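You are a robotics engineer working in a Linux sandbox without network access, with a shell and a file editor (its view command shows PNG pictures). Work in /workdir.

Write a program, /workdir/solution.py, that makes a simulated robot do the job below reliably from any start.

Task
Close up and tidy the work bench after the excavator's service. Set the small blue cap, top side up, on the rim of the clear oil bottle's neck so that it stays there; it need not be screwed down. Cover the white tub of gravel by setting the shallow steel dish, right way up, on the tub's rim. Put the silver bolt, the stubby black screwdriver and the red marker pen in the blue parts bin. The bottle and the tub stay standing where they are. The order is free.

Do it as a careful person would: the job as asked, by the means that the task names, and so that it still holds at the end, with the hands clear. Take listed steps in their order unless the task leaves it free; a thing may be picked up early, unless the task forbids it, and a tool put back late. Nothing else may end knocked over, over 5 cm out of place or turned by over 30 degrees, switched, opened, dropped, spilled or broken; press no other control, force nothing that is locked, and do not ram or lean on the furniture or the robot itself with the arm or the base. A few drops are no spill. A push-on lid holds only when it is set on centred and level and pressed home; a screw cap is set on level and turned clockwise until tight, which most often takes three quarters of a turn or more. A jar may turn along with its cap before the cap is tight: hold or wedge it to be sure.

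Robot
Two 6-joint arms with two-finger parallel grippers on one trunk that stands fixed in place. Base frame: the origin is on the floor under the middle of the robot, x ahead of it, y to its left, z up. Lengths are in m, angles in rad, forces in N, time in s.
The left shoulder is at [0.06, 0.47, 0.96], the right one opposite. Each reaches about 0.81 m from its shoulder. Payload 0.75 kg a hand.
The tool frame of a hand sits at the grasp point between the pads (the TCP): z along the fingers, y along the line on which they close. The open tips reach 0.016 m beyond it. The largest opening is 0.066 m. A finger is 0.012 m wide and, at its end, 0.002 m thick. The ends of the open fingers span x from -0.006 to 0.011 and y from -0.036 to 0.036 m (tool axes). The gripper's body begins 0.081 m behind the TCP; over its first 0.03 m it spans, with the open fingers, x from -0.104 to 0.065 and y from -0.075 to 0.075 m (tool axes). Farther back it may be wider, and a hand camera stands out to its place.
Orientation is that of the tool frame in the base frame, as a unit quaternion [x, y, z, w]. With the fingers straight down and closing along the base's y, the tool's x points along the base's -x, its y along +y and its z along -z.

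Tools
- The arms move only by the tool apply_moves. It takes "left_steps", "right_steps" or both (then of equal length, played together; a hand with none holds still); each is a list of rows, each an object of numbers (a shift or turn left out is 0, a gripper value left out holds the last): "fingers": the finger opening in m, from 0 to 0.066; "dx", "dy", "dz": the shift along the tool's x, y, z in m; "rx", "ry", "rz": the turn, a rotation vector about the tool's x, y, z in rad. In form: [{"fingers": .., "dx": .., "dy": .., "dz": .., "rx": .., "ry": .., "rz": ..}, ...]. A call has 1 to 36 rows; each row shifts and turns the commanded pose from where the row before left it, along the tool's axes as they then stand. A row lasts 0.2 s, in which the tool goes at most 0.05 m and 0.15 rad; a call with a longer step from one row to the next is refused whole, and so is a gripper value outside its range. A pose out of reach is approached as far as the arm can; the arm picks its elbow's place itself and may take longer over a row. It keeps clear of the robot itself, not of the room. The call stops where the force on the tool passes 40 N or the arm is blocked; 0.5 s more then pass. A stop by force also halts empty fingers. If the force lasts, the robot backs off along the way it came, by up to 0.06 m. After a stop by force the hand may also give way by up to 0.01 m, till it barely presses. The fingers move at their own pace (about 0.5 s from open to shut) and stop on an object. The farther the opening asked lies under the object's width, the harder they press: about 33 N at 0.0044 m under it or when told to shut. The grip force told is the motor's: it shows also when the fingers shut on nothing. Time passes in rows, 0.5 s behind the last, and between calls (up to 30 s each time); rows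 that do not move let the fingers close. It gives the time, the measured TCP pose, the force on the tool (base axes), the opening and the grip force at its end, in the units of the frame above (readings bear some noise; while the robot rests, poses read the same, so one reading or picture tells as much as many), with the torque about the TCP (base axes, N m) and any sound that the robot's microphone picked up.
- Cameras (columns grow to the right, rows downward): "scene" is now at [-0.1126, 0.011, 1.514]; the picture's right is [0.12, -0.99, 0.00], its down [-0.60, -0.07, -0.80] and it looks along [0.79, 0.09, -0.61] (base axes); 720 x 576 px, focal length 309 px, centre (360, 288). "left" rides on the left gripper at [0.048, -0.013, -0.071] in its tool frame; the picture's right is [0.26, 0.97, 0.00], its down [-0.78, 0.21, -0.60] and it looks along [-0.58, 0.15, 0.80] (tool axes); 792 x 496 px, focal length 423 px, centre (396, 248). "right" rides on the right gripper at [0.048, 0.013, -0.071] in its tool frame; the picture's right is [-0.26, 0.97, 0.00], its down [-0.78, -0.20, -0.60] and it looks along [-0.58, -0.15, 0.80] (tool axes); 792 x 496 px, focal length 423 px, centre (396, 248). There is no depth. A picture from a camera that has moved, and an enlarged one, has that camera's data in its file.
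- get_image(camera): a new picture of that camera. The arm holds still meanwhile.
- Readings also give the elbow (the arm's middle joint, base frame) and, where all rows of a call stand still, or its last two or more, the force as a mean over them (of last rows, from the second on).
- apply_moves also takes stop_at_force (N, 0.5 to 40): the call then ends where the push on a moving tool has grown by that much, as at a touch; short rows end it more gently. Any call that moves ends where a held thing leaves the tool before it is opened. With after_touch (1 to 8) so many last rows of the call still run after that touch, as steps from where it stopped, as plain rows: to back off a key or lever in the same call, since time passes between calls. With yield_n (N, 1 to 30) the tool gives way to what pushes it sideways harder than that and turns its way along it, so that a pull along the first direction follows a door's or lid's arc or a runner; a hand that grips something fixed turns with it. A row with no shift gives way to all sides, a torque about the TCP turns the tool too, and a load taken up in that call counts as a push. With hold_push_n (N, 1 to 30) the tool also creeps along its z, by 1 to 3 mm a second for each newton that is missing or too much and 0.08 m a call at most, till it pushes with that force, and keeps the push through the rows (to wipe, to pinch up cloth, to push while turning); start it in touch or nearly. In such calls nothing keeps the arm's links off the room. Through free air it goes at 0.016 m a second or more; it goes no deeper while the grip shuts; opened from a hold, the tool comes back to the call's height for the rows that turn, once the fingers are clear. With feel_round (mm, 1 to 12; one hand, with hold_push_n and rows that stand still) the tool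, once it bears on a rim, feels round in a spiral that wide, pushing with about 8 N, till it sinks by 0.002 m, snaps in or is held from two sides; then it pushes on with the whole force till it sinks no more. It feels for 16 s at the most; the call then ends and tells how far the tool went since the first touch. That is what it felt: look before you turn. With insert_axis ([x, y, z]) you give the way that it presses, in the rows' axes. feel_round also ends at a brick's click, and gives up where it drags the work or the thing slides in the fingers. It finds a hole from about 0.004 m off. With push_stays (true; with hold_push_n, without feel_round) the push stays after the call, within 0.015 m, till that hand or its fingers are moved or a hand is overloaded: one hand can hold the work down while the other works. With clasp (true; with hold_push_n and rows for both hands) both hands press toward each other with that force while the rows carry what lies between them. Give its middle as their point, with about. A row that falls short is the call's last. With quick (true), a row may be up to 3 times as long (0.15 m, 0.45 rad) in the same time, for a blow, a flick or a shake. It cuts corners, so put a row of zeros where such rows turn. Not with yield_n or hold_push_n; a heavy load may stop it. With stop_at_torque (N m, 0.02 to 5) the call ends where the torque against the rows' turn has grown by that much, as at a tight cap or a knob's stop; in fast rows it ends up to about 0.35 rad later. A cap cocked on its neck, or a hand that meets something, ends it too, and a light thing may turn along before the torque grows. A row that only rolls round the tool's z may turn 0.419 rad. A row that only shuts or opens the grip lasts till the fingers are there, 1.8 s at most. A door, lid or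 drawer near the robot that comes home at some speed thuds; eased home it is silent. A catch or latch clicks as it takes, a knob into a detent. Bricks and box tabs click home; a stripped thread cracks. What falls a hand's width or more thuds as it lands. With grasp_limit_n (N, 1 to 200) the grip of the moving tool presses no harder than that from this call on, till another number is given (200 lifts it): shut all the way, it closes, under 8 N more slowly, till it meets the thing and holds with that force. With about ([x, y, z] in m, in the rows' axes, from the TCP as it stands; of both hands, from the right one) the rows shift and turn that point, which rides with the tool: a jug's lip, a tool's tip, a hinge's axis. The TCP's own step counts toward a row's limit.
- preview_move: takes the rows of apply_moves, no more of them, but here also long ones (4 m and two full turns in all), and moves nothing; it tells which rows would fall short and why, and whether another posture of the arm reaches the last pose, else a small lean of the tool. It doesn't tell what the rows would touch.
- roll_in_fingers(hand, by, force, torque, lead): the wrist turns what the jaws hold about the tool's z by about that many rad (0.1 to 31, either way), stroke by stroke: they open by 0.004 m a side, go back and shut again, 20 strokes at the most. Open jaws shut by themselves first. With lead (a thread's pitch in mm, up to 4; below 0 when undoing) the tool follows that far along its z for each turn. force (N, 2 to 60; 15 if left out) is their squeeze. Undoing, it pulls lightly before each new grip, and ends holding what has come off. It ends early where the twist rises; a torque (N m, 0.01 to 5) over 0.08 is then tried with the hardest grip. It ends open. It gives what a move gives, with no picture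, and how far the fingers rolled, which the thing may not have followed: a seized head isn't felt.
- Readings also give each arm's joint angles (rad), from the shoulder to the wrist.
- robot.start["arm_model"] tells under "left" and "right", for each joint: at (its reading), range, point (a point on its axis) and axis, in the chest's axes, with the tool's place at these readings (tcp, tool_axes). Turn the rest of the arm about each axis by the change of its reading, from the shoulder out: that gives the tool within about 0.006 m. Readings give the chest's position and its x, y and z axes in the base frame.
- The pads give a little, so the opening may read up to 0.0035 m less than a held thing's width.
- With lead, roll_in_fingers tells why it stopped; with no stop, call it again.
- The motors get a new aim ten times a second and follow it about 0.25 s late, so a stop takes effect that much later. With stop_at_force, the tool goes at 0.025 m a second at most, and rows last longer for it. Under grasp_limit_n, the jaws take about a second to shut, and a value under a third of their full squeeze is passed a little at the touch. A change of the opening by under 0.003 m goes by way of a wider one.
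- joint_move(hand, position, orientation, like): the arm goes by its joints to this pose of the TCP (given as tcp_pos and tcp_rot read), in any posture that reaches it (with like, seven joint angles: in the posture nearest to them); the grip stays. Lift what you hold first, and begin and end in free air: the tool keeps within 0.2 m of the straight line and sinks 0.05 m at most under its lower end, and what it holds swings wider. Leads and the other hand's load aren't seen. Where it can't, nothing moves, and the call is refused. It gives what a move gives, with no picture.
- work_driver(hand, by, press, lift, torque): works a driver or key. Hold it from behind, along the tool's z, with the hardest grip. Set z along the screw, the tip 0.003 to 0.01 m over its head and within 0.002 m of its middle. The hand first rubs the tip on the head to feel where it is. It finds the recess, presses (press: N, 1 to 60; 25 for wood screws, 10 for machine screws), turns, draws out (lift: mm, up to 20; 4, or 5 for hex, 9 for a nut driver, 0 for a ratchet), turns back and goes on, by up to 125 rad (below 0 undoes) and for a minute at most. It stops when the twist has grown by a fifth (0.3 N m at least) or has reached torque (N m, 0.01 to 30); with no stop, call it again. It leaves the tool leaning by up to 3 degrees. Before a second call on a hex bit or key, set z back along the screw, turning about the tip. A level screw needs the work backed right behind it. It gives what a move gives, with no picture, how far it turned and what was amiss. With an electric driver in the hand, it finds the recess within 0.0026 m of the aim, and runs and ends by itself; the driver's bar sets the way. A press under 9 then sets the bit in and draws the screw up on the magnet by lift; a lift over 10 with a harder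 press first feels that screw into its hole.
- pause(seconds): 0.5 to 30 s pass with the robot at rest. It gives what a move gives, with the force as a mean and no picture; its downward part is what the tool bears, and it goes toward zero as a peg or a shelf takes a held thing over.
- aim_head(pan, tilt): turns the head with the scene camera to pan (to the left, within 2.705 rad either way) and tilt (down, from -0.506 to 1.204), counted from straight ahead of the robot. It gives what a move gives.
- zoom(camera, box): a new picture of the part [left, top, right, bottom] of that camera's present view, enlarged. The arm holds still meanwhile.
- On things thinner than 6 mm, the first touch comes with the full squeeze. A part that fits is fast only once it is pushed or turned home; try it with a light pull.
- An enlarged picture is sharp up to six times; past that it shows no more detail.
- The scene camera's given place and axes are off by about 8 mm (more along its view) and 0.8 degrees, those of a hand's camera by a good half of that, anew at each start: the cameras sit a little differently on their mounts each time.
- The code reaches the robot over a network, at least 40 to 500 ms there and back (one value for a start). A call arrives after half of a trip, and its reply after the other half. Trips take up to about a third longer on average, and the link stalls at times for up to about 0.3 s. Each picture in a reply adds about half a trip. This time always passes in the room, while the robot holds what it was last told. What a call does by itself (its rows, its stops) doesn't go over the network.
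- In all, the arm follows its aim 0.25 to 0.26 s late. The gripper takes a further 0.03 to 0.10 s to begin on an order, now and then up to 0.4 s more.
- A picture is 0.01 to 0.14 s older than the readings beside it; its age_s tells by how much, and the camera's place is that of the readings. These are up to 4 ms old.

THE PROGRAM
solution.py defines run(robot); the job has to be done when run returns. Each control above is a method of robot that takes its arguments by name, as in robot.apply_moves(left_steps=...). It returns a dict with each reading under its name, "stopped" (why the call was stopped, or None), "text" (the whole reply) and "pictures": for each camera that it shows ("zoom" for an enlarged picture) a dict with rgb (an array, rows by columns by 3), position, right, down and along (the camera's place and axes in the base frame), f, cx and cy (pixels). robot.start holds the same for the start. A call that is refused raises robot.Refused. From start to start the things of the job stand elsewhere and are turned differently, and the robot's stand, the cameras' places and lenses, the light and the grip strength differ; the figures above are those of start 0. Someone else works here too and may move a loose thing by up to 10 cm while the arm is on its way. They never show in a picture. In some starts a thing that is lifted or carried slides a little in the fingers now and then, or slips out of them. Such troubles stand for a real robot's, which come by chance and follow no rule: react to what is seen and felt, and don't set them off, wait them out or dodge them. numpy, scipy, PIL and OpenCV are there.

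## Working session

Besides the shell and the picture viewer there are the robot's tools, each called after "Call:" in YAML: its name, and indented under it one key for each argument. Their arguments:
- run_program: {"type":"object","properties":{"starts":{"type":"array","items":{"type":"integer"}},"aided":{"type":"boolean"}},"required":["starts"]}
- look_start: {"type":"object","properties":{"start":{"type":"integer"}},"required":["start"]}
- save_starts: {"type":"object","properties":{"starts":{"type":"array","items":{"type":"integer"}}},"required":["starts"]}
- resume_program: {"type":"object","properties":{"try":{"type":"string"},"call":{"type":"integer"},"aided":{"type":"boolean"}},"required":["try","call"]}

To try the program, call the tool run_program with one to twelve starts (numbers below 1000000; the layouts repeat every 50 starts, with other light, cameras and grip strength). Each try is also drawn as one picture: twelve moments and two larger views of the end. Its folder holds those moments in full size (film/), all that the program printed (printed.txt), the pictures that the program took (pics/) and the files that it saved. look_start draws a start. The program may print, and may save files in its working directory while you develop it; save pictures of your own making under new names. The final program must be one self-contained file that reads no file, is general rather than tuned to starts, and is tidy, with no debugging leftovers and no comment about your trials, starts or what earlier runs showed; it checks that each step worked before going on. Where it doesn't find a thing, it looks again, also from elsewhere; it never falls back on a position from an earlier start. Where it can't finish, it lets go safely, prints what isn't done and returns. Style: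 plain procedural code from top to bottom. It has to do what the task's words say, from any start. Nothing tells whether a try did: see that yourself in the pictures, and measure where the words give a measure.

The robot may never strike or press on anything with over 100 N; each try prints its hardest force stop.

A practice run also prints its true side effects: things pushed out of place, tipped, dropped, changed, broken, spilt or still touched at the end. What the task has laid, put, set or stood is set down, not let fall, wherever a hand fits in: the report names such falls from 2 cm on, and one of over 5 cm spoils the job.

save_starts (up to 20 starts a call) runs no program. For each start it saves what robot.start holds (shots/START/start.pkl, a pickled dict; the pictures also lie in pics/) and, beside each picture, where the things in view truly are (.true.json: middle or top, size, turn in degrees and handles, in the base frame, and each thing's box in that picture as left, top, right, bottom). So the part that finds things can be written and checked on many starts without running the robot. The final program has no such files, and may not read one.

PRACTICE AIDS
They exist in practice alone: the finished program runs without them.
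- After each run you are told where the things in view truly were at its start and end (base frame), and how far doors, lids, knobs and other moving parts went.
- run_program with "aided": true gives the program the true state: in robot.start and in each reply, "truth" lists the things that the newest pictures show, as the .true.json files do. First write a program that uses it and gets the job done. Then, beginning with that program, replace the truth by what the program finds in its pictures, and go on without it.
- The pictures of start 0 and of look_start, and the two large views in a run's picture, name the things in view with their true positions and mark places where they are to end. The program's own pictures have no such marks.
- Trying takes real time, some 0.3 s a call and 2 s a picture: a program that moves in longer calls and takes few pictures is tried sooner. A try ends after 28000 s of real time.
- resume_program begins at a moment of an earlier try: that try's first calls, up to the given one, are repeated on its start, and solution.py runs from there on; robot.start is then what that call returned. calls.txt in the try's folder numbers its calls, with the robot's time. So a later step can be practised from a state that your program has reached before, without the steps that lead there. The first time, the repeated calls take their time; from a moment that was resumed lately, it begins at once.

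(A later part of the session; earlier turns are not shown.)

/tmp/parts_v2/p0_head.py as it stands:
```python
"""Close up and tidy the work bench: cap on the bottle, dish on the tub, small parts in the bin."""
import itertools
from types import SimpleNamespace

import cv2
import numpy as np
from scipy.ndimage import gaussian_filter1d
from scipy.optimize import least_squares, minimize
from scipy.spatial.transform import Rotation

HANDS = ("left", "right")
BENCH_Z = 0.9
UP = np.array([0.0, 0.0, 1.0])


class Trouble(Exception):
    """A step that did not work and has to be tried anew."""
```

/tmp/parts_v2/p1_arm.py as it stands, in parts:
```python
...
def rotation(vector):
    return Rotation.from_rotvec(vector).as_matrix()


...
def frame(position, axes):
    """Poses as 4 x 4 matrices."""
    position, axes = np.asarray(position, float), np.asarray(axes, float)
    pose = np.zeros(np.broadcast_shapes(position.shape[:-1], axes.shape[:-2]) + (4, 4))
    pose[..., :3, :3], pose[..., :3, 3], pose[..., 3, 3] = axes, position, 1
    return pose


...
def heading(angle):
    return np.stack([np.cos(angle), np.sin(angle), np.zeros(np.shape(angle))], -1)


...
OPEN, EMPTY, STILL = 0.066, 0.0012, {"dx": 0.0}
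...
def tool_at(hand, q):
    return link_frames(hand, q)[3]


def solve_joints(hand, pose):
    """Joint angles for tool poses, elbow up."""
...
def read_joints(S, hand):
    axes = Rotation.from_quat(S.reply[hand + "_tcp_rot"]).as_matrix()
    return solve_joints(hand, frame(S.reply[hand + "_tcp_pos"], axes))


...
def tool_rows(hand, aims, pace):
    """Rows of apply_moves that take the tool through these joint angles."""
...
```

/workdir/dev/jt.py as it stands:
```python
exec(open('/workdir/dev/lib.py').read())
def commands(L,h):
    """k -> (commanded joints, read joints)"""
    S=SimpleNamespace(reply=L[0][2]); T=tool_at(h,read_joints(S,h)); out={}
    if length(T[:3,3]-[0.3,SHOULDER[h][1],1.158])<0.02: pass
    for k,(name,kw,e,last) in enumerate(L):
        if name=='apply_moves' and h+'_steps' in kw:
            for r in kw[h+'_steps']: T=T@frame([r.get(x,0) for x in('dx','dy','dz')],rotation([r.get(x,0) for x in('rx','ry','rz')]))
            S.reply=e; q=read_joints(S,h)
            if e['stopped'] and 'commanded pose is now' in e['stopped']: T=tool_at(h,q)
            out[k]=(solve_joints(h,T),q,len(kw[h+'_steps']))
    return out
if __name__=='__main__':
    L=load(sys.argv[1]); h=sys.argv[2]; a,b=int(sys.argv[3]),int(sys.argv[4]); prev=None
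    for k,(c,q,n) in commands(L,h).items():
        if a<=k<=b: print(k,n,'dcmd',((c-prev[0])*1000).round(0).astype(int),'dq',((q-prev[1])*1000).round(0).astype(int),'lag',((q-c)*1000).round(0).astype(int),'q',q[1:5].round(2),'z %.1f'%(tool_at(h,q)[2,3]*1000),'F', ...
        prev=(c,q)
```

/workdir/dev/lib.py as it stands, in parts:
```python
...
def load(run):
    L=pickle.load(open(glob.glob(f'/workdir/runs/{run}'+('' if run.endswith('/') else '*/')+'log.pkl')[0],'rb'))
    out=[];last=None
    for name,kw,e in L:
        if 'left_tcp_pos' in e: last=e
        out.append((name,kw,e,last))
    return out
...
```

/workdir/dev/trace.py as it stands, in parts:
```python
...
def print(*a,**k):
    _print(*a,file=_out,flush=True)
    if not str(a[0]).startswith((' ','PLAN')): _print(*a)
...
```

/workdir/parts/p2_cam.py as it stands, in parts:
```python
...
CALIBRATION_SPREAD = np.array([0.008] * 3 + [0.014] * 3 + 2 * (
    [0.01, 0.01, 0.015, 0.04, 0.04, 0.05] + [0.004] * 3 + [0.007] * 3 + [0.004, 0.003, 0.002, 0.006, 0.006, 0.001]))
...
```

```bash
cd /workdir && cat > dev/stops.py <<'E'
exec(open('/workdir/dev/jt.py').read().split("if __name__")[0])
rows=[]
for d in sorted(glob.glob('/workdir/runs/01[3-9]_*/log.pkl')):
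    run=d.split('/')[-2]+'/'
    L=load(run)
    for h in HANDS:
        prev=None
        for k,(c,q,n) in commands(L,h).items():
            if prev is not None:
                st=L[k][2]['stopped']
                kw=L[k][1][h+'_steps']
                T=tool_at(h,prev[0])
                for r in kw: T=T@frame([r.get(x,0) for x in('dx','dy','dz')],rotation([r.get(x,0) for x in('rx','ry','rz')]))
                want=solve_joints(h,T)
                rows.append((run,k,h,bool(st and 'force' in st),prev[1],want-prev[0],q,np.array(L[k][2][h+'_ft_force']),prev[1]-prev[0],L[k][2][h+'_finger_gap']))
            prev=(c,q)
pickle.dump(rows,open('/tmp/stops.pkl','wb'))
for r in rows:
    if r[3] and not r[0].startswith(('015_start27','015_start29')): print(r[0],r[1],r[2],'q',r[4][1:5].round(2),'d',(r[5]*1000).round(0).astype(int),'lag',(r[8]*1000).round().astype(int)[1:3],'qend',r[6][1:3].round(2),r[7],r[9])
E
python3 dev/stops.py
```

```text
013_start11/ 230 right q [0.84 0.83 0.3  0.83] d [  -2 -113   14    0  -10    0] lag [ 4 -7] qend [0.81 0.84] [5.1 3.6 3.1] 0.0024
013_start11/ 233 right q [0.81 0.82 0.29 0.84] d [   0 -167   24    4  -11   -5] lag [ 61 -12] qend [0.78 0.83] [ 2.   2.3 -0.3] 0.0024
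013_start11/ 234 right q [0.78 0.83 0.29 0.83] d [   0 -169   14    2    9    2] lag [0 0] qend [0.78 0.83] [11.   9.1  4.6] 0.0024
013_start5/ 201 right q [0.85 0.8  0.3  0.83] d [  -2 -101   -3   -2    2    1] lag [0 7] qend [0.83 0.81] [-7.  -5.6 -2.5] 0.0031
013_start9/ 145 left q [0.98 0.61 0.43 0.81] d [ -6 -65  25   7 -11  -7] lag [ 18 -12] qend [0.97 0.64] [-12.3  33.4  -2.6] 0.0255
013_start9/ 156 left q [0.99 0.64 0.42 0.79] d [  0 -88  -5  -1   2   2] lag [-1  2] qend [0.96 0.65] [-9.9 26.9 -1.9] 0.0081
013_start9/ 158 left q [0.96 0.62 0.41 0.8 ] d [  0 -98  -2   0   1   1] lag [ 58 -14] qend [0.88 0.63] [-10.2  31.   -6.6] 0.0081
014_start15/ 199 right q [ 0.81  0.83 -0.17  0.95] d [   1 -108    6   -1   -2    1] lag [ 0 -5] qend [0.8  0.84] [-17.9 -10.4  -3.7] 0.0029
014_start15/ 202 right q [ 0.78  0.82 -0.17  0.96] d [  0 -98  -2   0   1   0] lag [53  5] qend [0.75 0.83] [3.6 2.1 3.2] 0.0029
014_start17/ 201 right q [0.79 0.79 0.01 0.94] d [   1 -102    7   -1   -3    0] lag [ 63 -18] qend [0.77 0.8 ] [-2.6 -2.5  1.4] 0.0027
```

```bash
cd /workdir && python3 - <<'E'
import pickle,numpy as np
np.set_printoptions(suppress=True,linewidth=200)
rows=pickle.load(open('/tmp/stops.pkl','rb'))
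R=[r for r in rows if min(r[4][2],r[4][2]+r[5][2])<0.9 and np.abs(r[5][1:3]).max()>0.04]
print(len(R))
R.sort(key=lambda r:min(r[4][2],r[4][2]+r[5][2]))
for r in R:
    if r[0].startswith('015_start29') and r[1]>330 or r[0].startswith('015_start27') and r[1]>300: continue
    print('%-13s%4d'%(r[0],r[1]),r[2][0],'STOP' if r[3] else '    ','q',r[4][1:3].round(2),'d',(r[5][[0,1,2,4]]*1000).round(0).astype(int),'lag',(r[8]*1000).round().astype(int)[1:3],'F %.0f'%(r[7][:2]@[np.cos(r[6][0]),np.sin(r[6][0])]),'gap %.3f'%r[9])
E
```

```text
781
014_start2/   175 l      q [1.06 0.2 ] d [-1 90 -8  4] lag [ 138 -168] F -11 gap 0.008
014_start2/   188 l      q [1.03 0.22] d [  1 -64  12  -6] lag [ 112 -129] F -2 gap 0.025
014_start2/   187 l      q [1.07 0.24] d [   0 -127  -10    5] lag [  23 -118] F 3 gap 0.025
014_start2/   172 l      q [0.87 0.28] d [ -3 191 -48  25] lag [  65 -131] F -11 gap 0.008
014_start2/   189 l      q [0.95 0.25] d [-212 -384  387  192] lag [  98 -111] F 31 gap 0.025
014_start2/   138 l      q [1.02 0.26] d [  1 -60   5  -3] lag [  90 -115] F 3 gap 0.050
014_start2/   173 l      q [1.04 0.28] d [ -3 -72   2   5] lag [ 45 -85] F 2 gap 0.008
014_start2/   137 l      q [1.03 0.32] d [   1 -124  -26   19] lag [-20 -83] F -1 gap 0.050
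014_start2/   139 l      q [0.94 0.31] d [-179 -471  570 -406] lag [ 71 -65] F 29 gap 0.050
014_start2/   128 l      q [0.96 0.35] d [ -1  82 -20   1] lag [ 31 -64] F 6 gap 0.034
014_start2/   124 l      q [0.83 0.38] d [ -6 -60  19 -10] lag [ 21 -34] F 34 gap 0.034
014_start2/   170 l      q [0.68 0.8 ] d [ 706  174 -403  400] lag [ 58 -14] F -14 gap 0.008
014_start2/   126 l      q [0.8  0.43] d [ -1 180 -17  10] lag [47 -3] F 3 gap 0.034
014_start2/   123 l      q [0.41 1.09] d [ 598  445 -670  121] lag [44  2] F -26 gap 0.034
015_start23/  231 l      q [0.85 0.44] d [  0 -60   5  -3] lag [ 59 -33] F -1 gap 0.040
015_start23/  230 l      q [0.9  0.45] d [   0 -107    9   -4] lag [  4 -12] F -1 gap 0.040
015_start23/  232 l      q [0.78 0.46] d [ -69 -266  367   50] lag [ 45 -17] F 31 gap 0.040
015_start23/  219 l      q [0.78 0.57] d [-17  32 -83  67] lag [-5 21] F -15 gap 0.003
014_start2/    63 l      q [0.87 0.5 ] d [-1 67 -6  3] lag [ 24 -46] F -33 gap 0.017
014_start2/    78 l      q [0.93 0.5 ] d [   1 -106   11   -6] lag [ 23 -23] F 28 gap 0.034
014_start2/    64 l      q [0.93 0.51] d [  1 -65 -12   9] lag [ 16 -26] F 22 gap 0.017
013_start7/    30 r      q [0.55 0.51] d [ -61 -250  296  363] lag [ 30 -56] F 25 gap 0.066
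014_start2/    79 l      q [0.86 0.51] d [  1 -70  23  -3] lag [ 59 -27] F 30 gap 0.034
015_start19/  139 l      q [0.86 0.52] d [  22 -191  269 -208] lag [  2 -19] F 2 gap 0.057
015_start19/  137 l      q [0.65 0.57] d [  2 214 -53  26] lag [  3 -17] F -7 gap 0.057
014_start12/   29 r      q [0.54 0.52] d [ -62 -251  284  373] lag [ 30 -46] F 1 gap 0.066
014_start2/    61 l      q [0.71 0.54] d [ -2 143 -25  15] lag [  8 -25] F -26 gap 0.017
014_start2/    80 l      q [0.79 0.53] d [-206 -311  332  288] lag [ 53 -25] F 27 gap 0.034
015_start23/   19 l      q [0.54 0.53] d [  56 -260  289  375] lag [ 2 -2] F 24 gap 0.066
014_start16/   19 l      q [0.54 0.53] d [  59 -260  286  380] lag [ 0 -4] F 20 gap 0.066
015_start24/   18 l      q [0.53 0.53] d [  62 -259  283  367] lag [ 15 -24] F 23 gap 0.066
015_start25/   18 l      q [0.54 0.54] d [  60 -254  273  376] lag [ 24 -37] F 26 gap 0.066
014_start18/   19 l      q [0.53 0.54] d [  60 -261  285  369] lag [ 1 -8] F 23 gap 0.066
013_start9/    30 r      q [0.53 0.54] d [ -55 -261  283  367] lag [  5 -15] F 23 gap 0.066
014_start15/   18 l      q [0.53 0.54] d [  62 -256  273  374] lag [ 22 -31] F 17 gap 0.066
014_start17/   29 r      q [0.53 0.54] d [ -59 -262  284  371] lag [-3 -2] F 19 gap 0.066
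014_start14/   18 l      q [0.53 0.54] d [  60 -256  272  375] lag [  8 -25] F 26 gap 0.066
013_start7/    18 l      q [0.52 0.54] d [  62 -261  279  366] lag [ 12 -19] F 22 gap 0.066
014_start18/   30 r      q [0.52 0.55] d [ -62 -263  279  368] lag [ 11 -14] F 24 gap 0.066
014_start16/   17 l      q [0.18 0.98] d [-537  345 -429 -212] lag [-10  11] F 12 gap 0.066
014_start18/   17 l      q [0.18 0.99] d [-539  345 -446 -203] lag [-6  2] F -24 gap 0.066
013_start10/   29 r      q [0.53 0.55] d [ -62 -258  266  381] lag [ 17 -21] F 22 gap 0.066
014_start15/   30 r      q [0.52 0.55] d [ -59 -263  276  378] lag [-11  12] F 24 gap 0.066
014_start2/    59 l      q [0.64 0.55] d [ 5 63 13  1] lag [ 4 -6] F -7 gap 0.017
013_start9/    19 l      q [0.52 0.55] d [  57 -262  273  379] lag [ 7 -8] F 26 gap 0.066
015_start23/   17 l      q [0.18 0.99] d [-533  341 -439 -206] lag [-13  17] F 10 gap 0.066
015_start20/   18 l      q [0.52 0.55] d [  62 -260  270  376] lag [ 15 -20] F 24 gap 0.066
014_start19/   16 l      q [0.18 0.99] d [-538  345 -439 -204] lag [-3  3] F -23 gap 0.066
014_start17/   27 r      q [0.18 1.  ] d [ 540  346 -445 -202] lag [-6 11] F -27 gap 0.066
015_start29/   31 r      q [0.52 0.55] d [ -58 -258  263  380] lag [ 13 -23] F 17 gap 0.066
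013_start10/   18 l      q [0.52 0.55] d [  62 -260  268  382] lag [ 9 -9] F 25 gap 0.066
013_start11/   16 l      q [0.18 0.98] d [-542  336 -426 -214] lag [  5 -11] F -25 gap 0.066
013_start4/    19 l      q [0.53 0.55] d [  59 -258  261  381] lag [  8 -22] F 22 gap 0.066
013_start6/    18 l      q [0.52 0.55] d [  60 -260  265  381] lag [ 11 -14] F 9 gap 0.066
014_start12/   18 l      q [0.53 0.56] d [  57 -258  261  384] lag [ 16 -27] F 22 gap 0.066
014_start21/   18 l      q [0.52 0.56] d [  63 -258  261  379] lag [ 15 -21] F 16 gap 0.066
014_start2/    58 l      q [-0.07  1.88] d [   -7   739 -1328  -137] lag [28  0] F -19 gap 0.017
014_start22/   18 l      q [0.52 0.56] d [  61 -260  264  385] lag [ 11 -16] F 22 gap 0.066
013_start9/    17 l      q [0.18 1.  ] d [-545  336 -438 -204] lag [-1 -1] F -21 gap 0.066
014_start12/   27 r      q [0.18 0.99] d [ 545  334 -434 -207] lag [ 6 -7] F -27 gap 0.066
014_start22/   16 l      q [0.18 0.98] d [-542  334 -418 -216] lag [  7 -15] F -27 gap 0.066
013_start6/    28 r      q [0.17 1.  ] d [ 545  339 -443 -203] lag [-5  3] F -28 gap 0.066
015_start19/   29 r      q [0.52 0.56] d [ -63 -259  260  386] lag [  9 -11] F 26 gap 0.066
015_start26/   30 r      q [0.51 0.56] d [ -61 -263  266  372] lag [-1 -2] F 1 gap 0.066
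015_start28/   29 r      q [0.52 0.56] d [ -63 -258  258  383] lag [ 18 -24] F 19 gap 0.066
013_start8/    18 l      q [0.52 0.56] d [  61 -263  267  377] lag [-4  3] F 23 gap 0.066
013_start9/    28 r      q [0.18 0.99] d [ 542  338 -434 -201] lag [-7  6] F -25 gap 0.066
013_start10/   16 l      q [0.18 0.98] d [-541  331 -420 -215] lag [ 0 -2] F -28 gap 0.066
015_start26/   18 l      q [0.51 0.56] d [  62 -262  265  383] lag [ 1 -3] F 22 gap 0.066
015_start29/   19 l      q [0.52 0.56] d [  62 -261  264  374] lag [ 7 -9] F 24 gap 0.066
014_start18/   28 r      q [0.18 0.99] d [ 544  333 -431 -204] lag [-1  2] F -27 gap 0.066
014_start15/   28 r      q [0.17 1.01] d [ 539  347 -442 -197] lag [-18  25] F -27 gap 0.066
015_start26/   16 l      q [0.18 1.  ] d [-545  334 -433 -209] lag [-2 -2] F 5 gap 0.066
013_start4/    31 r      q [0.51 0.56] d [ -61 -266  273  378] lag [-9 16] F 24 gap 0.066
013_start11/   30 r      q [0.51 0.57] d [ -63 -260  262  384] lag [6 2] F 20 gap 0.066
014_start19/   29 r      q [0.51 0.57] d [ -63 -261  263  384] lag [4 0] F 24 gap 0.066
013_start4/    29 r      q [0.17 1.03] d [ 542  339 -462 -193] lag [-12  19] F -19 gap 0.066
014_start19/   18 l      q [0.51 0.57] d [  58 -266  272  378] lag [-14  19] F 21 gap 0.066
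013_start4/    17 l      q [0.2  0.98] d [-532  333 -416 -212] lag [ 5 -8] F -11 gap 0.066
013_start11/   18 l      q [0.52 0.57] d [  61 -263  267  382] lag [1 3] F 18 gap 0.066
013_start6/    30 r      q [0.51 0.57] d [ -62 -263  267  380] lag [-2 13] F 23 gap 0.066
015_start20/   16 l      q [0.17 1.  ] d [-543  335 -432 -210] lag [ 1 -2] F -28 gap 0.066
015_start13/   16 l      q [0.18 0.99] d [-546  328 -423 -213] lag [ 4 -6] F -29 gap 0.066
015_start24/   16 l      q [0.17 1.01] d [-542  340 -443 -200] lag [-9 10] F -22 gap 0.066
014_start16/   31 r      q [0.51 0.57] d [ -60 -259  258  385] lag [  8 -11] F 17 gap 0.066
013_start8/    16 l      q [0.17 1.01] d [-540  340 -441 -201] lag [-10  13] F -24 gap 0.066
014_start21/   30 r      q [0.52 0.57] d [ -63 -261  265  379] lag [3 7] F 24 gap 0.066
014_start21/   28 r      q [0.17 1.01] d [ 545  336 -436 -202] lag [-5  8] F -27 gap 0.066
013_start5/    27 r      q [0.18 1.  ] d [ 540  334 -430 -206] lag [ 2 -2] F -27 gap 0.066
013_start7/    28 r      q [0.18 1.01] d [ 542  336 -441 -201] lag [-8 10] F -27 gap 0.066
013_start7/    16 l      q [0.17 1.  ] d [-546  330 -425 -209] lag [-9 10] F -25 gap 0.066
013_start5/    29 r      q [0.52 0.57] d [ -62 -259  259  387] lag [6 1] F 13 gap 0.066
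015_start27/   16 l      q [0.17 1.  ] d [-544  332 -428 -205] lag [-5  5] F -25 gap 0.066
015_start13/   18 l      q [0.51 0.57] d [  63 -259  260  386] lag [ 2 -1] F 23 gap 0.066
015_start19/   27 r      q [0.17 1.02] d [ 540  335 -441 -203] lag [-5  5] F 5 gap 0.066
014_start12/   16 l      q [0.18 1.  ] d [-539  328 -421 -217] lag [ 0 -7] F -14 gap 0.066
014_start19/   27 r      q [0.17 1.02] d [ 542  335 -442 -203] lag [-6  8] F -29 gap 0.066
014_start16/   29 r      q [0.18 1.  ] d [ 544  328 -423 -209] lag [ 1 -4] F -24 gap 0.066
013_start5/    16 l      q [0.17 1.01] d [-547  333 -434 -204] lag [-5  9] F -25 gap 0.066
015_start25/   16 l      q [0.18 1.  ] d [-543  330 -426 -206] lag [-4  3] F -26 gap 0.066
013_start6/    16 l      q [0.18 1.01] d [-544  333 -436 -204] lag [-4  8] F -26 gap 0.066
014_start17/   16 l      q [0.17 1.01] d [-546  333 -435 -205] lag [-6  7] F -10 gap 0.066
015_start29/   17 l      q [0.17 1.01] d [-540  333 -429 -205] lag [-5  6] F -22 gap 0.066
015_start26/   28 r      q [0.17 1.01] d [ 543  337 -431 -204] lag [-10  17] F -24 gap 0.066
014_start15/   16 l      q [0.17 1.01] d [-547  332 -432 -205] lag [-4  9] F -26 gap 0.066
013_start10/   27 r      q [0.17 1.01] d [ 540  332 -434 -205] lag [-5  8] F -20 gap 0.066
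014_start22/   27 r      q [0.18 1.  ] d [ 541  331 -426 -208] lag [ 3 -3] F -28 gap 0.066
015_start20/   29 r      q [0.51 0.58] d [ -62 -255  248  392] lag [ 11 -18] F 18 gap 0.066
015_start27/   18 l      q [0.51 0.58] d [  63 -260  260  381] lag [-4 11] F 24 gap 0.066
013_start11/   28 r      q [0.17 1.02] d [ 547  333 -439 -204] lag [-9 16] F -27 gap 0.066
014_start17/   18 l      q [0.51 0.58] d [  63 -259  257  386] lag [-2 10] F 23 gap 0.066
014_start14/   16 l      q [0.18 1.  ] d [-537  334 -421 -208] lag [-11  14] F -27 gap 0.066
015_start27/   29 r      q [0.51 0.58] d [ -62 -256  250  390] lag [ 7 -7] F 20 gap 0.066
015_start29/   29 r      q [0.17 1.01] d [ 539  330 -427 -207] lag [-4  5] F -26 gap 0.066
015_start19/   16 l      q [0.17 1.  ] d [-539  336 -422 -207] lag [-8 12] F -18 gap 0.066
015_start28/   16 l      q [0.18 1.  ] d [-546  325 -416 -216] lag [ 0 -5] F -24 gap 0.066
015_start24/   28 r      q [0.17 1.01] d [ 544  331 -432 -207] lag [-3  1] F -23 gap 0.066
015_start28/   18 l      q [0.51 0.58] d [  63 -259  252  387] lag [ 5 -3] F 24 gap 0.066
014_start21/   16 l      q [0.17 1.01] d [-545  330 -427 -208] lag [-3  8] F -20 gap 0.066
015_start24/   30 r      q [0.51 0.59] d [ -63 -260  253  385] lag [0 4] F 23 gap 0.066
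015_start19/  136 l      q [-0.29  1.41] d [-657  929 -824 -310] lag [-8 -2] F -22 gap 0.057
013_start5/    18 l      q [0.5  0.59] d [  63 -263  259  382] lag [-5 19] F 24 gap 0.066
015_start25/   29 r      q [0.51 0.59] d [ -61 -259  249  387] lag [0 2] F 23 gap 0.066
015_start23/  215 l      q [0.48 1.17] d [ -93  340 -588  391] lag [47  2] F -20 gap 0.003
015_start20/   27 r      q [0.18 1.  ] d [ 542  324 -414 -214] lag [  5 -10] F -14 gap 0.066
015_start25/   27 r      q [0.18 1.01] d [ 544  328 -421 -210] lag [-4  4] F -28 gap 0.066
015_start27/   27 r      q [0.17 1.01] d [ 547  326 -424 -211] lag [-4  2] F -27 gap 0.066
014_start22/   29 r      q [0.51 0.59] d [ -63 -260  250  385] lag [-1  8] F 23 gap 0.066
014_start14/   27 r      q [0.18 1.01] d [ 539  325 -421 -211] lag [0 1] F -25 gap 0.066
014_start14/   29 r      q [0.51 0.59] d [ -62 -260  249  385] lag [3 1] F 19 gap 0.066
015_start28/   27 r      q [0.17 1.02] d [ 546  329 -432 -210] lag [-4  8] F -27 gap 0.066
014_start2/    16 l      q [0.17 1.01] d [-545  325 -417 -211] lag [-4  4] F -2 gap 0.066
015_start13/   27 r      q [0.18 1.01] d [ 545  324 -413 -213] lag [ 4 -3] F -27 gap 0.066
013_start8/    28 r      q [0.17 1.02] d [ 542  324 -422 -212] lag [-2  4] F -22 gap 0.066
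014_start2/    18 l      q [0.5  0.59] d [  63 -253  242  389] lag [-3  7] F 17 gap 0.066
015_start23/   30 r      q [0.51 0.6 ] d [ -63 -259  242  390] lag [3 3] F 26 gap 0.066
015_start19/   18 l      q [0.5 0.6] d [  60 -258  250  382] lag [-17  28] F 21 gap 0.066
015_start23/   28 r      q [0.18 1.01] d [ 540  321 -414 -214] lag [-3  7] F -18 gap 0.066
015_start13/   29 r      q [0.5 0.6] d [ -62 -260  240  389] lag [3 3] F 23 gap 0.066
013_start8/    30 r      q [0.5 0.6] d [ -61 -258  243  388] lag [-2 12] F 24 gap 0.066
014_start2/    27 r      q [0.18 1.  ] d [ 548  319 -402 -223] lag [ 5 -5] F -28 gap 0.066
013_start9/   145 l STOP q [0.98 0.61] d [ -6 -65  25 -11] lag [ 18 -12] F -36 gap 0.025
015_start27/  250 l      q [0.83 0.61] d [  40 -136  176 -155] lag [ 11 -11] F 35 gap 0.050
013_start9/   144 l      q [0.8  0.89] d [  39  177 -284   53] lag [ 15 -10] F -37 gap 0.025
013_start9/   158 l STOP q [0.96 0.62] d [  0 -98  -2   1] lag [ 58 -14] F -33 gap 0.008
014_start2/    29 r      q [0.49 0.62] d [ -63 -247  226  396] lag [-2  9] F 24 gap 0.066
015_start29/  322 r STOP q [0.94 0.66] d [  1 -89 -34  -7] lag [0 0] F -12 gap 0.003
013_start9/   157 l      q [0.96 0.65] d [ -1 -61 -23  10] lag [0 0] F 15 gap 0.008
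015_start27/  247 l      q [-0.3   1.45] d [-888  853 -820 -191] lag [ 1 12] F -29 gap 0.050
015_start29/  321 r STOP q [0.94 0.63] d [  0 -90  13 -15] lag [0 0] F 6 gap 0.003
015_start29/  318 r      q [0.94 0.66] d [  0 -66 -32  15] lag [0 0] F 15 gap 0.003
013_start9/   159 l      q [0.88 0.63] d [ 485 -551  280  955] lag [0 0] F 18 gap 0.008
015_start29/  313 r STOP q [0.94 0.66] d [  -1 -139  -23   14] lag [0 0] F 11 gap 0.003
015_start29/  315 r STOP q [0.94 0.65] d [  -1 -139  -21  -15] lag [0 0] F 3 gap 0.003
015_start27/  248 l      q [0.55 0.63] d [ -3 274   1   9] lag [ 6 16] F 7 gap 0.050
015_start29/  320 r STOP q [0.93 0.64] d [  0 -87   0   1] lag [0 0] F 0 gap 0.003
013_start9/   156 l STOP q [0.99 0.64] d [  0 -88  -5   2] lag [-1  2] F -29 gap 0.008
015_start29/  319 r STOP q [0.93 0.64] d [  0 -55   0   0] lag [60  5] F 2 gap 0.003
015_start29/  324 r STOP q [0.93 0.64] d [  0 -85  18 -13] lag [0 0] F -26 gap 0.003
015_start29/  325 r STOP q [0.93 0.66] d [  0 -86 -21 -12] lag [0 0] F -26 gap 0.003
015_start29/  317 r STOP q [0.94 0.64] d [  0 -66  12 -16] lag [0 0] F -3 gap 0.003
015_start29/  326 r STOP q [0.93 0.64] d [  0 -84  18 -11] lag [0 0] F 11 gap 0.003
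015_start29/  316 r STOP q [0.94 0.64] d [  0 -66  -1   0] lag [0 0] F 11 gap 0.003
015_start29/  314 r STOP q [0.94 0.64] d [  -1 -140   -1    1] lag [0 0] F -26 gap 0.003
015_start29/  312 r STOP q [0.94 0.64] d [   0 -114    9   -4] lag [68 -7] F -21 gap 0.003
015_start29/  323 r STOP q [0.93 0.65] d [  0 -86  -1   1] lag [0 0] F 6 gap 0.003
015_start29/  309 r STOP q [0.95 0.68] d [  0 -78 -29  20] lag [0 0] F 16 gap 0.003
< truncated lines 169-566 >
...4 1] F -21 gap 0.035
013_start7/   211 r      q [0.73 0.85] d [  -2 -124    5   -2] lag [65 -9] F -0 gap 0.003
013_start9/    80 l      q [0.37 0.85] d [ 561 -641  581  576] lag [ 48 -33] F 13 gap 0.066
015_start19/  453 r      q [0.45 0.85] d [  0 -79   4  -2] lag [-20  -7] F 30 gap 0.033
013_start8/   199 l      q [0.41 0.85] d [ 297 -735  606   86] lag [-7 13] F 11 gap 0.066
015_start23/  139 l      q [0.37 0.85] d [  59 -700  617  434] lag [-19  29] F 13 gap 0.066
013_start4/   276 r      q [0.36 0.85] d [-945 -691  617  326] lag [-1  4] F 13 gap 0.066
013_start7/   198 r      q [0.65 1.  ] d [  12   94 -148    2] lag [ 1 -4] F -7 gap 0.040
015_start25/  102 l      q [0.58 0.85] d [ 499 -427  429   18] lag [ 58 -11] F 20 gap 0.034
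015_start19/  425 r      q [0.45 0.85] d [ -1 -80   1  -1] lag [-21  -6] F 26 gap 0.033
015_start24/  263 r      q [0.36 0.85] d [ 0 42 -2  1] lag [-7 18] F -12 gap 0.032
013_start11/  264 r      q [0.36 1.11] d [-220  -16 -255  554] lag [13 27] F -1 gap 0.041
015_start29/  185 l      q [0.42 0.85] d [-3 49 16  1] lag [43 -8] F 1 gap 0.026
015_start19/  121 l      q [0.48 1.03] d [   6  -91 -178  311] lag [34 -6] F 0 gap 0.050
015_start13/  280 r      q [0.43 0.85] d [ -1 -55   0   0] lag [ 5 13] F 20 gap 0.032
013_start7/   212 r      q [0.61 0.85] d [ -86 -348  530  -77] lag [68 -9] F 24 gap 0.003
013_start8/   333 r      q [0.36 0.85] d [-103  -59   69   48] lag [ 50 -19] F 24 gap 0.052
014_start17/  173 l      q [0.77 0.85] d [   0 -189   25  -16] lag [46 -3] F -1 gap 0.026
014_start17/  143 l      q [-0.29  1.43] d [ -910  1018  -577 -1011] lag [12 -1] F -23 gap 0.026
013_start8/   332 r      q [0.44 0.85] d [  -2 -128    6   -3] lag [  4 -12] F 5 gap 0.052
015_start26/  107 l      q [0.63 0.85] d [  0 -97   0   0] lag [30 -3] F 20 gap 0.050
015_start19/  488 r      q [0.46 0.86] d [   0 -106   -2    1] lag [ 3 -4] F 6 gap 0.052
014_start16/  143 l      q [0.42 1.02] d [ 122  -97 -166   99] lag [31  5] F -3 gap 0.050
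015_start13/  213 l      q [0.5  0.85] d [-93 -91  21 189] lag [47 -9] F 13 gap 0.040
015_start26/  108 l      q [0.53 0.85] d [1177 -796  576  636] lag [28 -2] F 12 gap 0.050
015_start29/  184 l      q [0.49 1.03] d [-115  -73 -171  159] lag [38 -5] F -1 gap 0.026
015_start25/  100 l      q [0.82 0.86] d [   0 -117    0    0] lag [ 8 -7] F 27 gap 0.035
013_start8/   266 l      q [0.41 0.95] d [-44  68 -98 361] lag [29 -7] F -21 gap 0.041
015_start26/  106 l      q [0.69 0.86] d [  0 -95  -1   0] lag [ 0 -1] F 19 gap 0.050
015_start19/  125 l      q [0.39 0.86] d [ 415 -698  571  106] lag [-2 -3] F 7 gap 0.066
015_start26/  173 l      q [0.32 0.86] d [ 587 -635  583  180] lag [-16  17] F 12 gap 0.066
013_start9/    76 l      q [0.43 0.99] d [ 141  -65 -130  -53] lag [46 -7] F -2 gap 0.034
013_start8/   267 l      q [0.45 0.86] d [  6 -48  17 -10] lag [-7 -5] F 26 gap 0.041
015_start26/  104 l      q [0.77 0.86] d [   1 -119    2   -1] lag [4 7] F -5 gap 0.000
013_start11/  143 l      q [0.77 0.86] d [-1 70 -1  0] lag [47 -7] F -3 gap 0.026
015_start24/  262 r      q [0.31 0.92] d [ -2  40 -67  45] lag [-11  24] F -23 gap 0.032
014_start17/  130 l      q [0.32 0.88] d [  6  44 -26  21] lag [31 -4] F -17 gap 0.050
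013_start5/   119 l      q [0.74 0.86] d [   0 -113   -3    1] lag [2 3] F 17 gap 0.051
014_start17/  160 l      q [0.55 0.9 ] d [ -7 116 -41  18] lag [35  0] F -27 gap 0.008
014_start17/  306 r      q [0.32 0.86] d [-272 -643  590  487] lag [-2 -3] F 13 gap 0.066
013_start5/    89 l      q [-0.31  1.45] d [-995  892 -591 -493] lag [14 -3] F -24 gap 0.049
013_start11/  153 l      q [0.81 0.86] d [   1 -100   -1    1] lag [ 7 -3] F 22 gap 0.009
013_start11/  265 r      q [0.32 0.88] d [  5  46 -22  12] lag [-6 58] F -25 gap 0.041
013_start5/   109 l      q [0.66 0.86] d [ 0 54 -1  0] lag [2 2] F -21 gap 0.032
013_start8/   196 l      q [0.37 1.06] d [-147   62 -203  181] lag [21 24] F -23 gap 0.026
014_start16/  144 l      q [0.32 0.87] d [ -5  45  -7 -10] lag [26 18] F -20 gap 0.050
014_start19/  124 l      q [0.32 0.86] d [ 475 -599  581  147] lag [12 27] F 10 gap 0.066
015_start24/  195 r      q [-0.3   1.44] d [ 753  928 -583 -811] lag [-3  3] F -24 gap 0.040
014_start2/   218 r      q [0.79 0.86] d [   0 -106    2   -1] lag [ 5 -1] F 31 gap 0.004
015_start19/  489 r      q [0.39 0.86] d [-96 -71  30  53] lag [39  4] F 8 gap 0.052
015_start23/  181 l      q [0.51 0.96] d [-121 -132  -94  280] lag [20 19] F 0 gap 0.026
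015_start13/  163 l      q [0.38 1.16] d [ -28  -46 -303  518] lag [35 13] F -2 gap 0.026
014_start19/  134 l      q [-0.29  1.43] d [ -551   934  -564 -1024] lag [ 2 11] F -23 gap 0.040
015_start19/  122 l      q [0.38 0.86] d [ 1 45  1  2] lag [28  4] F -6 gap 0.050
013_start11/  154 l      q [0.75 0.86] d [   1 -120   -2    1] lag [50  1] F 15 gap 0.009
014_start16/  147 l      q [0.33 0.86] d [ 190 -656  603  443] lag [-13  21] F 9 gap 0.065
013_start7/   162 l      q [0.77 0.87] d [   1 -116   -3    1] lag [0 7] F 24 gap 0.009
015_start29/  168 l      q [0.65 0.86] d [ 417 -326  176   35] lag [ 56 -13] F 17 gap 0.008
015_start29/  158 l      q [0.7  0.87] d [-2 93 -3  2] lag [44 -8] F 3 gap 0.026
014_start2/   220 r      q [0.74 0.86] d [  1 -99   1   0] lag [53 -1] F 33 gap 0.004
015_start23/  185 l      q [0.38 0.86] d [ 404 -711  598   93] lag [-25  38] F 11 gap 0.066
014_start17/  302 r      q [0.33 0.93] d [ -6 -14 -67 110] lag [37 -3] F 20 gap 0.052
015_start19/  175 l      q [0.36 0.86] d [ 472 -665  578   46] lag [-6  3] F 10 gap 0.066
015_start29/  166 l      q [0.78 0.86] d [   2 -119    4   -2] lag [ 4 -5] F 14 gap 0.008
014_start17/  133 l      q [0.34 0.86] d [ 446 -633  570  340] lag [1 3] F 11 gap 0.066
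013_start5/   107 l      q [0.5  0.86] d [  0 161   4   3] lag [-1  9] F -11 gap 0.032
014_start12/  145 l      q [0.81 0.88] d [  0 -60 -16  -2] lag [  8 -11] F 10 gap 0.026
014_start17/  162 l      q [0.63 0.87] d [ -1 127  -6   5] lag [ 1 13] F -29 gap 0.008
013_start11/  237 r      q [0.54 0.87] d [-700 -808  581 1190] lag [37 -2] F 14 gap 0.002
015_start13/  249 r      q [0.32 0.94] d [ -3  45 -74  59] lag [-6 27] F -23 gap 0.032
013_start9/   110 l      q [0.52 0.87] d [ -6 -53  19  10] lag [ 13 -12] F 30 gap 0.034
015_start29/  167 l      q [0.71 0.87] d [  2 -70   2  -1] lag [54 -7] F 9 gap 0.008
015_start23/   74 l      q [0.61 0.99] d [-141 -241 -126  482] lag [41  7] F 6 gap 0.033
015_start23/  182 l      q [0.37 0.88] d [  1  45 -16  14] lag [12 41] F -21 gap 0.026
014_start21/  131 l      q [0.57 0.94] d [ 101 -165  -76  237] lag [42 -2] F -4 gap 0.051
013_start9/   141 l      q [-0.31  1.44] d [-1279  1013  -574 -1261] lag [ 22 -24] F -28 gap 0.025
015_start29/  188 l      q [0.42 0.87] d [ 510 -745  583  406] lag [-1 -7] F 11 gap 0.066
013_start4/   237 r      q [0.64 1.04] d [ -14  108 -169   11] lag [ 7 -3] F -29 gap 0.040
014_start2/   206 r      q [0.65 1.02] d [  13  100 -148  -16] lag [ 2 -5] F -29 gap 0.040
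014_start2/   208 r      q [0.73 0.87] d [ 0 81 -3  1] lag [48  7] F 3 gap 0.040
015_start20/  139 l      q [0.69 0.87] d [-1 96 -3  2] lag [ 50 -19] F -5 gap 0.026
013_start7/   163 l      q [0.7  0.87] d [ 618 -758  742 -170] lag [42 14] F 16 gap 0.009
013_start7/   151 l      q [0.68 0.87] d [-1 99  2 -1] lag [34 14] F 1 gap 0.026
013_start5/   105 l      q [0.48 0.9 ] d [ -6  52 -25  16] lag [32 15] F -26 gap 0.032
015_start19/  404 r      q [0.36 0.87] d [ 0 46 -2  1] lag [-5 13] F -20 gap 0.033
014_start2/   221 r      q [0.63 0.87] d [ -75 -637  908 -214] lag [49  7] F 18 gap 0.004
014_start21/  230 l      q [0.47 0.87] d [-2 53  0  3] lag [45 -7] F 2 gap 0.040
013_start9/   112 l      q [0.51 0.88] d [ -1 208  -6   3] lag [ 53 -19] F 6 gap 0.034
015_start28/  340 r      q [0.42 0.87] d [  -1 -103    2   -1] lag [10 -9] F 16 gap 0.053
015_start13/  195 l      q [0.48 0.9 ] d [  9 120 -24  15] lag [52 15] F -32 gap 0.004
015_start23/   78 l      q [0.36 0.87] d [ 342 -644  574  101] lag [29 -6] F 12 gap 0.065
015_start19/  172 l      q [0.34 0.89] d [ -4  43 -12  10] lag [22 12] F -17 gap 0.027
015_start27/   99 l      q [0.77 0.87] d [   1 -108    6   -3] lag [ 4 -1] F 34 gap 0.008
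015_start19/  492 r      q [0.32 0.87] d [-306 -602  568  569] lag [ 43 -13] F 13 gap 0.066
015_start20/  150 l      q [0.62 0.88] d [ 458 -492  425  277] lag [ 52 -16] F 17 gap 0.008
013_start5/    90 l      q [0.57 0.88] d [  0 174  14  -3] lag [ 0 13] F 5 gap 0.049
014_start17/  303 r      q [0.3  0.88] d [-1 44 -4  4] lag [23 13] F -5 gap 0.052
014_start22/  175 l      q [0.31 0.88] d [ 414 -639  585    9] lag [ 1 -4] F 11 gap 0.066
014_start17/  174 l      q [0.59 0.88] d [-255 -211  113  891] lag [48 -6] F 22 gap 0.026
013_start4/   250 r      q [0.78 0.88] d [  -2 -114   -1    1] lag [2 6] F 23 gap 0.003
014_start21/  148 l      q [0.67 0.88] d [-1 96  2 -1] lag [42  1] F -30 gap 0.026
015_start13/  216 l      q [0.41 0.88] d [1242 -683  569  653] lag [48 -8] F 13 gap 0.066
013_start11/   78 l      q [0.58 1.03] d [-110 -166 -151  258] lag [44  8] F -1 gap 0.034
013_start9/   126 l      q [0.67 0.88] d [  0 -80   4  -1] lag [ 56 -21] F 13 gap 0.050
013_start9/   125 l      q [0.75 0.88] d [   0 -125   11   -5] lag [ 10 -10] F 19 gap 0.050
015_start19/  171 l      q [0.43 1.13] d [ -85  -83 -246  873] lag [32  6] F -0 gap 0.027
013_start9/   109 l      q [0.23 1.21] d [ 402  325 -336  -32] lag [45  0] F -28 gap 0.034
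014_start17/   88 l      q [0.34 0.88] d [ 501 -616  556  323] lag [28  2] F 11 gap 0.065
015_start19/  400 r      q [-0.32  1.46] d [ 389  677 -585 -648] lag [-7 20] F -24 gap 0.033
014_start22/  172 l      q [0.3  0.88] d [-6 42 -2  1] lag [31  0] F -21 gap 0.026
013_start11/   82 l      q [0.4  0.88] d [ 700 -690  572  360] lag [ 42 -18] F 11 gap 0.066
014_start21/  160 l      q [0.76 0.88] d [   1 -123    2   -1] lag [4 2] F 23 gap 0.008
015_start26/   79 l      q [0.34 1.26] d [-217   -7 -379  419] lag [37  8] F -0 gap 0.034
013_start5/    92 l      q [0.74 0.88] d [ 63 -69  40 -90] lag [-4  4] F 31 gap 0.049
015_start28/  341 r      q [0.34 0.88] d [-34 -77  36  34] lag [36 -4] F 24 gap 0.053
015_start13/  166 l      q [0.33 0.88] d [ 595 -628  589   51] lag [23 33] F 12 gap 0.066
015_start20/  149 l      q [0.69 0.88] d [  1 -71   1  -1] lag [54 -8] F 17 gap 0.008
014_start22/  171 l      q [0.38 1.36] d [  29  -78 -476  628] lag [32  1] F -4 gap 0.026
014_start2/   207 r      q [0.74 0.89] d [  2 -60 -10   9] lag [-1 18] F -4 gap 0.040
014_start21/  233 l      q [0.48 0.88] d [1131 -817  592  882] lag [2 4] F 12 gap 0.066
015_start27/   88 l      q [0.47 0.88] d [ -7 218  11 -10] lag [ 9 -8] F 2 gap 0.026
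014_start12/  159 l      q [0.82 0.88] d [   0 -112    3   -1] lag [3 9] F 14 gap 0.009
015_start26/   83 l      q [0.33 0.88] d [1062 -593  541   99] lag [40 -7] F 11 gap 0.065
013_start9/   127 l      q [0.59 0.88] d [-141 -231   52  436] lag [ 53 -19] F 27 gap 0.050
013_start4/   253 r      q [0.57 0.88] d [-134 -263  441   -7] lag [58 16] F 26 gap 0.003
013_start4/   252 r      q [0.73 0.89] d [  -1 -157   -2    1] lag [58 16] F 10 gap 0.003
013_start9/   115 l      q [0.67 0.89] d [ 0 49 -1  1] lag [ 8 -6] F -19 gap 0.034
014_start12/  161 l      q [0.65 0.88] d [ 622 -360  263   49] lag [44  6] F 21 gap 0.008
014_start12/  160 l      q [0.76 0.89] d [  0 -99   1   0] lag [50  8] F 18 gap 0.009
015_start27/  100 l      q [0.69 0.89] d [   2 -167   -1    0] lag [40  7] F -1 gap 0.008
014_start21/  162 l      q [0.56 0.89] d [ 491 -189  111 -105] lag [48  9] F 27 gap 0.008
015_start27/  101 l      q [0.53 0.89] d [ 336 -362  368  312] lag [42  7] F 21 gap 0.008
014_start21/  161 l      q [0.67 0.89] d [   1 -116   -2    1] lag [39  9] F 9 gap 0.008
013_start8/   270 l      q [0.42 0.89] d [ 797 -709  559  417] lag [16  8] F 12 gap 0.066
014_start12/  142 l      q [0.72 0.97] d [ 54  57 -79 -55] lag [ 6 -6] F -23 gap 0.026
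015_start13/  191 l      q [0.77 0.89] d [  -1 -113    5   -2] lag [ 9 -7] F 32 gap 0.004
015_start20/  148 l      q [0.76 0.89] d [   2 -119    2   -1] lag [3 1] F 2 gap 0.008
015_start13/  179 l      q [0.62 1.01] d [   3   74 -120  -21] lag [-2 -7] F -8 gap 0.040
015_start24/  181 l      q [0.43 1.12] d [-139 -120 -235  820] lag [40 -2] F -2 gap 0.026
014_start14/  276 r      q [0.28 0.89] d [-696 -564  563  380] lag [34  1] F 11 gap 0.066
015_start23/  265 r      q [0.09 1.31] d [ 190  293 -420  169] lag [30  6] F -25 gap 0.032
013_start10/  337 r      q [0.63 1.09] d [   1  125 -197   21] lag [ 2 -6] F -27 gap 0.040
014_start22/  138 l      q [0.36 0.9 ] d [ -2 307 -13  -7] lag [-7  5] F -21 gap 0.026
015_start25/  185 l      q [0.59 0.89] d [  5 101  29 -12] lag [2 3] F 5 gap 0.040
014_start22/  140 l      q [0.67 0.89] d [ -15  -87   87 -113] lag [-3  7] F 29 gap 0.026
014_start14/  273 r      q [0.28 0.95] d [-18   0 -63 123] lag [35  4] F -1 gap 0.052
015_start19/  308 r      q [0.43 0.89] d [ -1 -73   1   0] lag [-13 -10] F 22 gap 0.033
013_start8/   297 r      q [0.19 1.18] d [ 280  191 -286   36] lag [35  4] F -23 gap 0.033
013_start9/   171 l      q [0.73 0.9 ] d [  -1 -113   -4    2] lag [ 5 -9] F 17 gap 0.026
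015_start29/   95 l      q [0.35 0.89] d [ 549 -676  563  296] lag [-2  5] F 12 gap 0.066
014_start2/    83 l      q [0.45 0.89] d [ 650 -732  552  609] lag [30  5] F 11 gap 0.066
013_start11/  173 l      q [0.45 1.09] d [ -44 -107 -200  576] lag [ 50 -16] F 3 gap 0.026
013_start9/   160 l      q [0.35 0.91] d [  8 133 -16  -1] lag [27 -2] F -15 gap 0.008
015_start13/  193 l      q [0.71 0.89] d [  -1 -199    8   -4] lag [61 -6] F -1 gap 0.004
015_start24/  182 l      q [0.3 0.9] d [ 5 42 19  7] lag [34  5] F 2 gap 0.026
013_start9/   142 l      q [0.69 0.9 ] d [  0 104  10  -8] lag [4 4] F -19 gap 0.025
015_start25/  184 l      q [-0.31  1.45] d [-593  900 -549 -921] lag [ 5 10] F -24 gap 0.040
014_start21/  134 l      q [0.38 0.9 ] d [ 289 -681  573  539] lag [24 27] F 12 gap 0.066
015_start29/   92 l      q [0.34 0.91] d [  1  45 -11  14] lag [29  9] F -22 gap 0.034
015_start13/   99 l      q [0.47 0.93] d [  5 187 -31  12] lag [-3  9] F -21 gap 0.050
014_start22/  185 r      q [-0.32  1.45] d [ 674  959 -554 -908] lag [ -4 -10] F -17 gap 0.040
015_start19/  272 r      q [0.42 0.9 ] d [  0 -51   2  -1] lag [ 3 -5] F 15 gap 0.033
015_start13/  101 l      q [0.66 0.9 ] d [   5 -152  201 -195] lag [-2  9] F 30 gap 0.050
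015_start29/   91 l      q [0.58 0.92] d [-154 -228  -24  519] lag [42 -1] F 12 gap 0.034
015_start29/  141 l      q [0.41 0.91] d [-7 49 -9  2] lag [38  2] F -12 gap 0.050
015_start26/  185 l      q [0.59 0.9 ] d [ 10 164  -4  -8] lag [-15   6] F -16 gap 0.026
013_start10/  349 r      q [0.81 0.9 ] d [  -1 -107    2   -1] lag [2 6] F 35 gap 0.003
015_start19/  389 r      q [0.3 0.9] d [-392 -589  561  668] lag [37 -3] F 13 gap 0.033
015_start28/  315 r      q [0.31 0.9 ] d [ 0 50 -2  1] lag [-5 16] F -12 gap 0.033
014_start19/  315 r      q [0.36 0.9 ] d [-73 -70  31  46] lag [46 -9] F 28 gap 0.052
```

```bash
cd /workdir && cat dev/build.sh && cat > dev/exp_lift.py <<'E'
np.set_printoptions(suppress=True,linewidth=200,precision=3)
def run(robot):
    h='right'
    S = SimpleNamespace(robot=robot, reply=robot.start, lag={hand: np.zeros(6) for hand in HANDS}, calibration=np.zeros(len(CALIBRATION_SPREAD)))
    q0=read_joints(S,h); S.lag[h]=np.array([-2,10,-14,-20,3,3])*1e-3
    G=SimpleNamespace(aim=q0-S.lag[h]); aim0=G.aim.copy()
    def go(deltas,pace=0.4,extra=[STILL],**kw):
        aims=[G.aim]+[G.aim+np.array([0,a,b,0,0,0])*1e-3 for a,b in deltas]
        rows=tool_rows(h,aims,pace)+extra
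        S.reply=robot.apply_moves(right_steps=rows[:36],**kw); q=read_joints(S,h); G.aim=aims[-1]
        if S.reply['stopped']: G.aim=q.copy()
        F=np.array(S.reply[h+'_ft_force'])
        return '%s dq %s lag %s Fr %.0f'%((S.reply['stopped'] or 'ok')[:17],((q-q0)[1:3]*1000).round(),((q-G.aim)[1:3]*1000).round(),F[:2]@heading(q[0])[:2])
    def back():
        for _ in range(3):
            d=(aim0-G.aim)*1e3
            aims=[G.aim,aim0]
            S.reply=robot.apply_moves(right_steps=tool_rows(h,aims,0.4)+[STILL]); G.aim=aim0.copy()
            if S.reply['stopped']: G.aim=read_joints(S,h); print('   back stopped')
            else: break
    tests={'base':lambda:[go([(-140,0)])],
      'e-30':lambda:[go([(-140,-30)])],
      'e-60':lambda:[go([(-140,-60)])],
      'pre-30':lambda:[go([(-5,-30),(-140,-50)])],
      'pre-50':lambda:[go([(-5,-50),(-140,-70)])],
      'slow':lambda:[go([(-140,0)],0.1)],
      'fast':lambda:[go([(-140,0)],1.0)],
      'fast e-60':lambda:[go([(-140,-60)],1.0)],
      'yield':lambda:[go([(-140,0)],yield_n=30)],
      'quick':lambda:[go([(-140,0)],3.0,quick=True)],
      }
    for rep in range(3):
        for k,f in tests.items():
            try: print(k,f(),S.reply[h+'_finger_gap'])
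            except robot.Refused as e: print(k,'refused',e)
            back()
E
cat parts/p0_head.py parts/p1_arm.py parts/p2_cam.py dev/exp_lift.py > solution.py
```

```text
#!/bin/bash
# usage: build.sh [dev files appended]
cd /workdir; cat parts/p*.py "$@" > solution.py; python3 -m py_compile solution.py && wc -l solution.py
```

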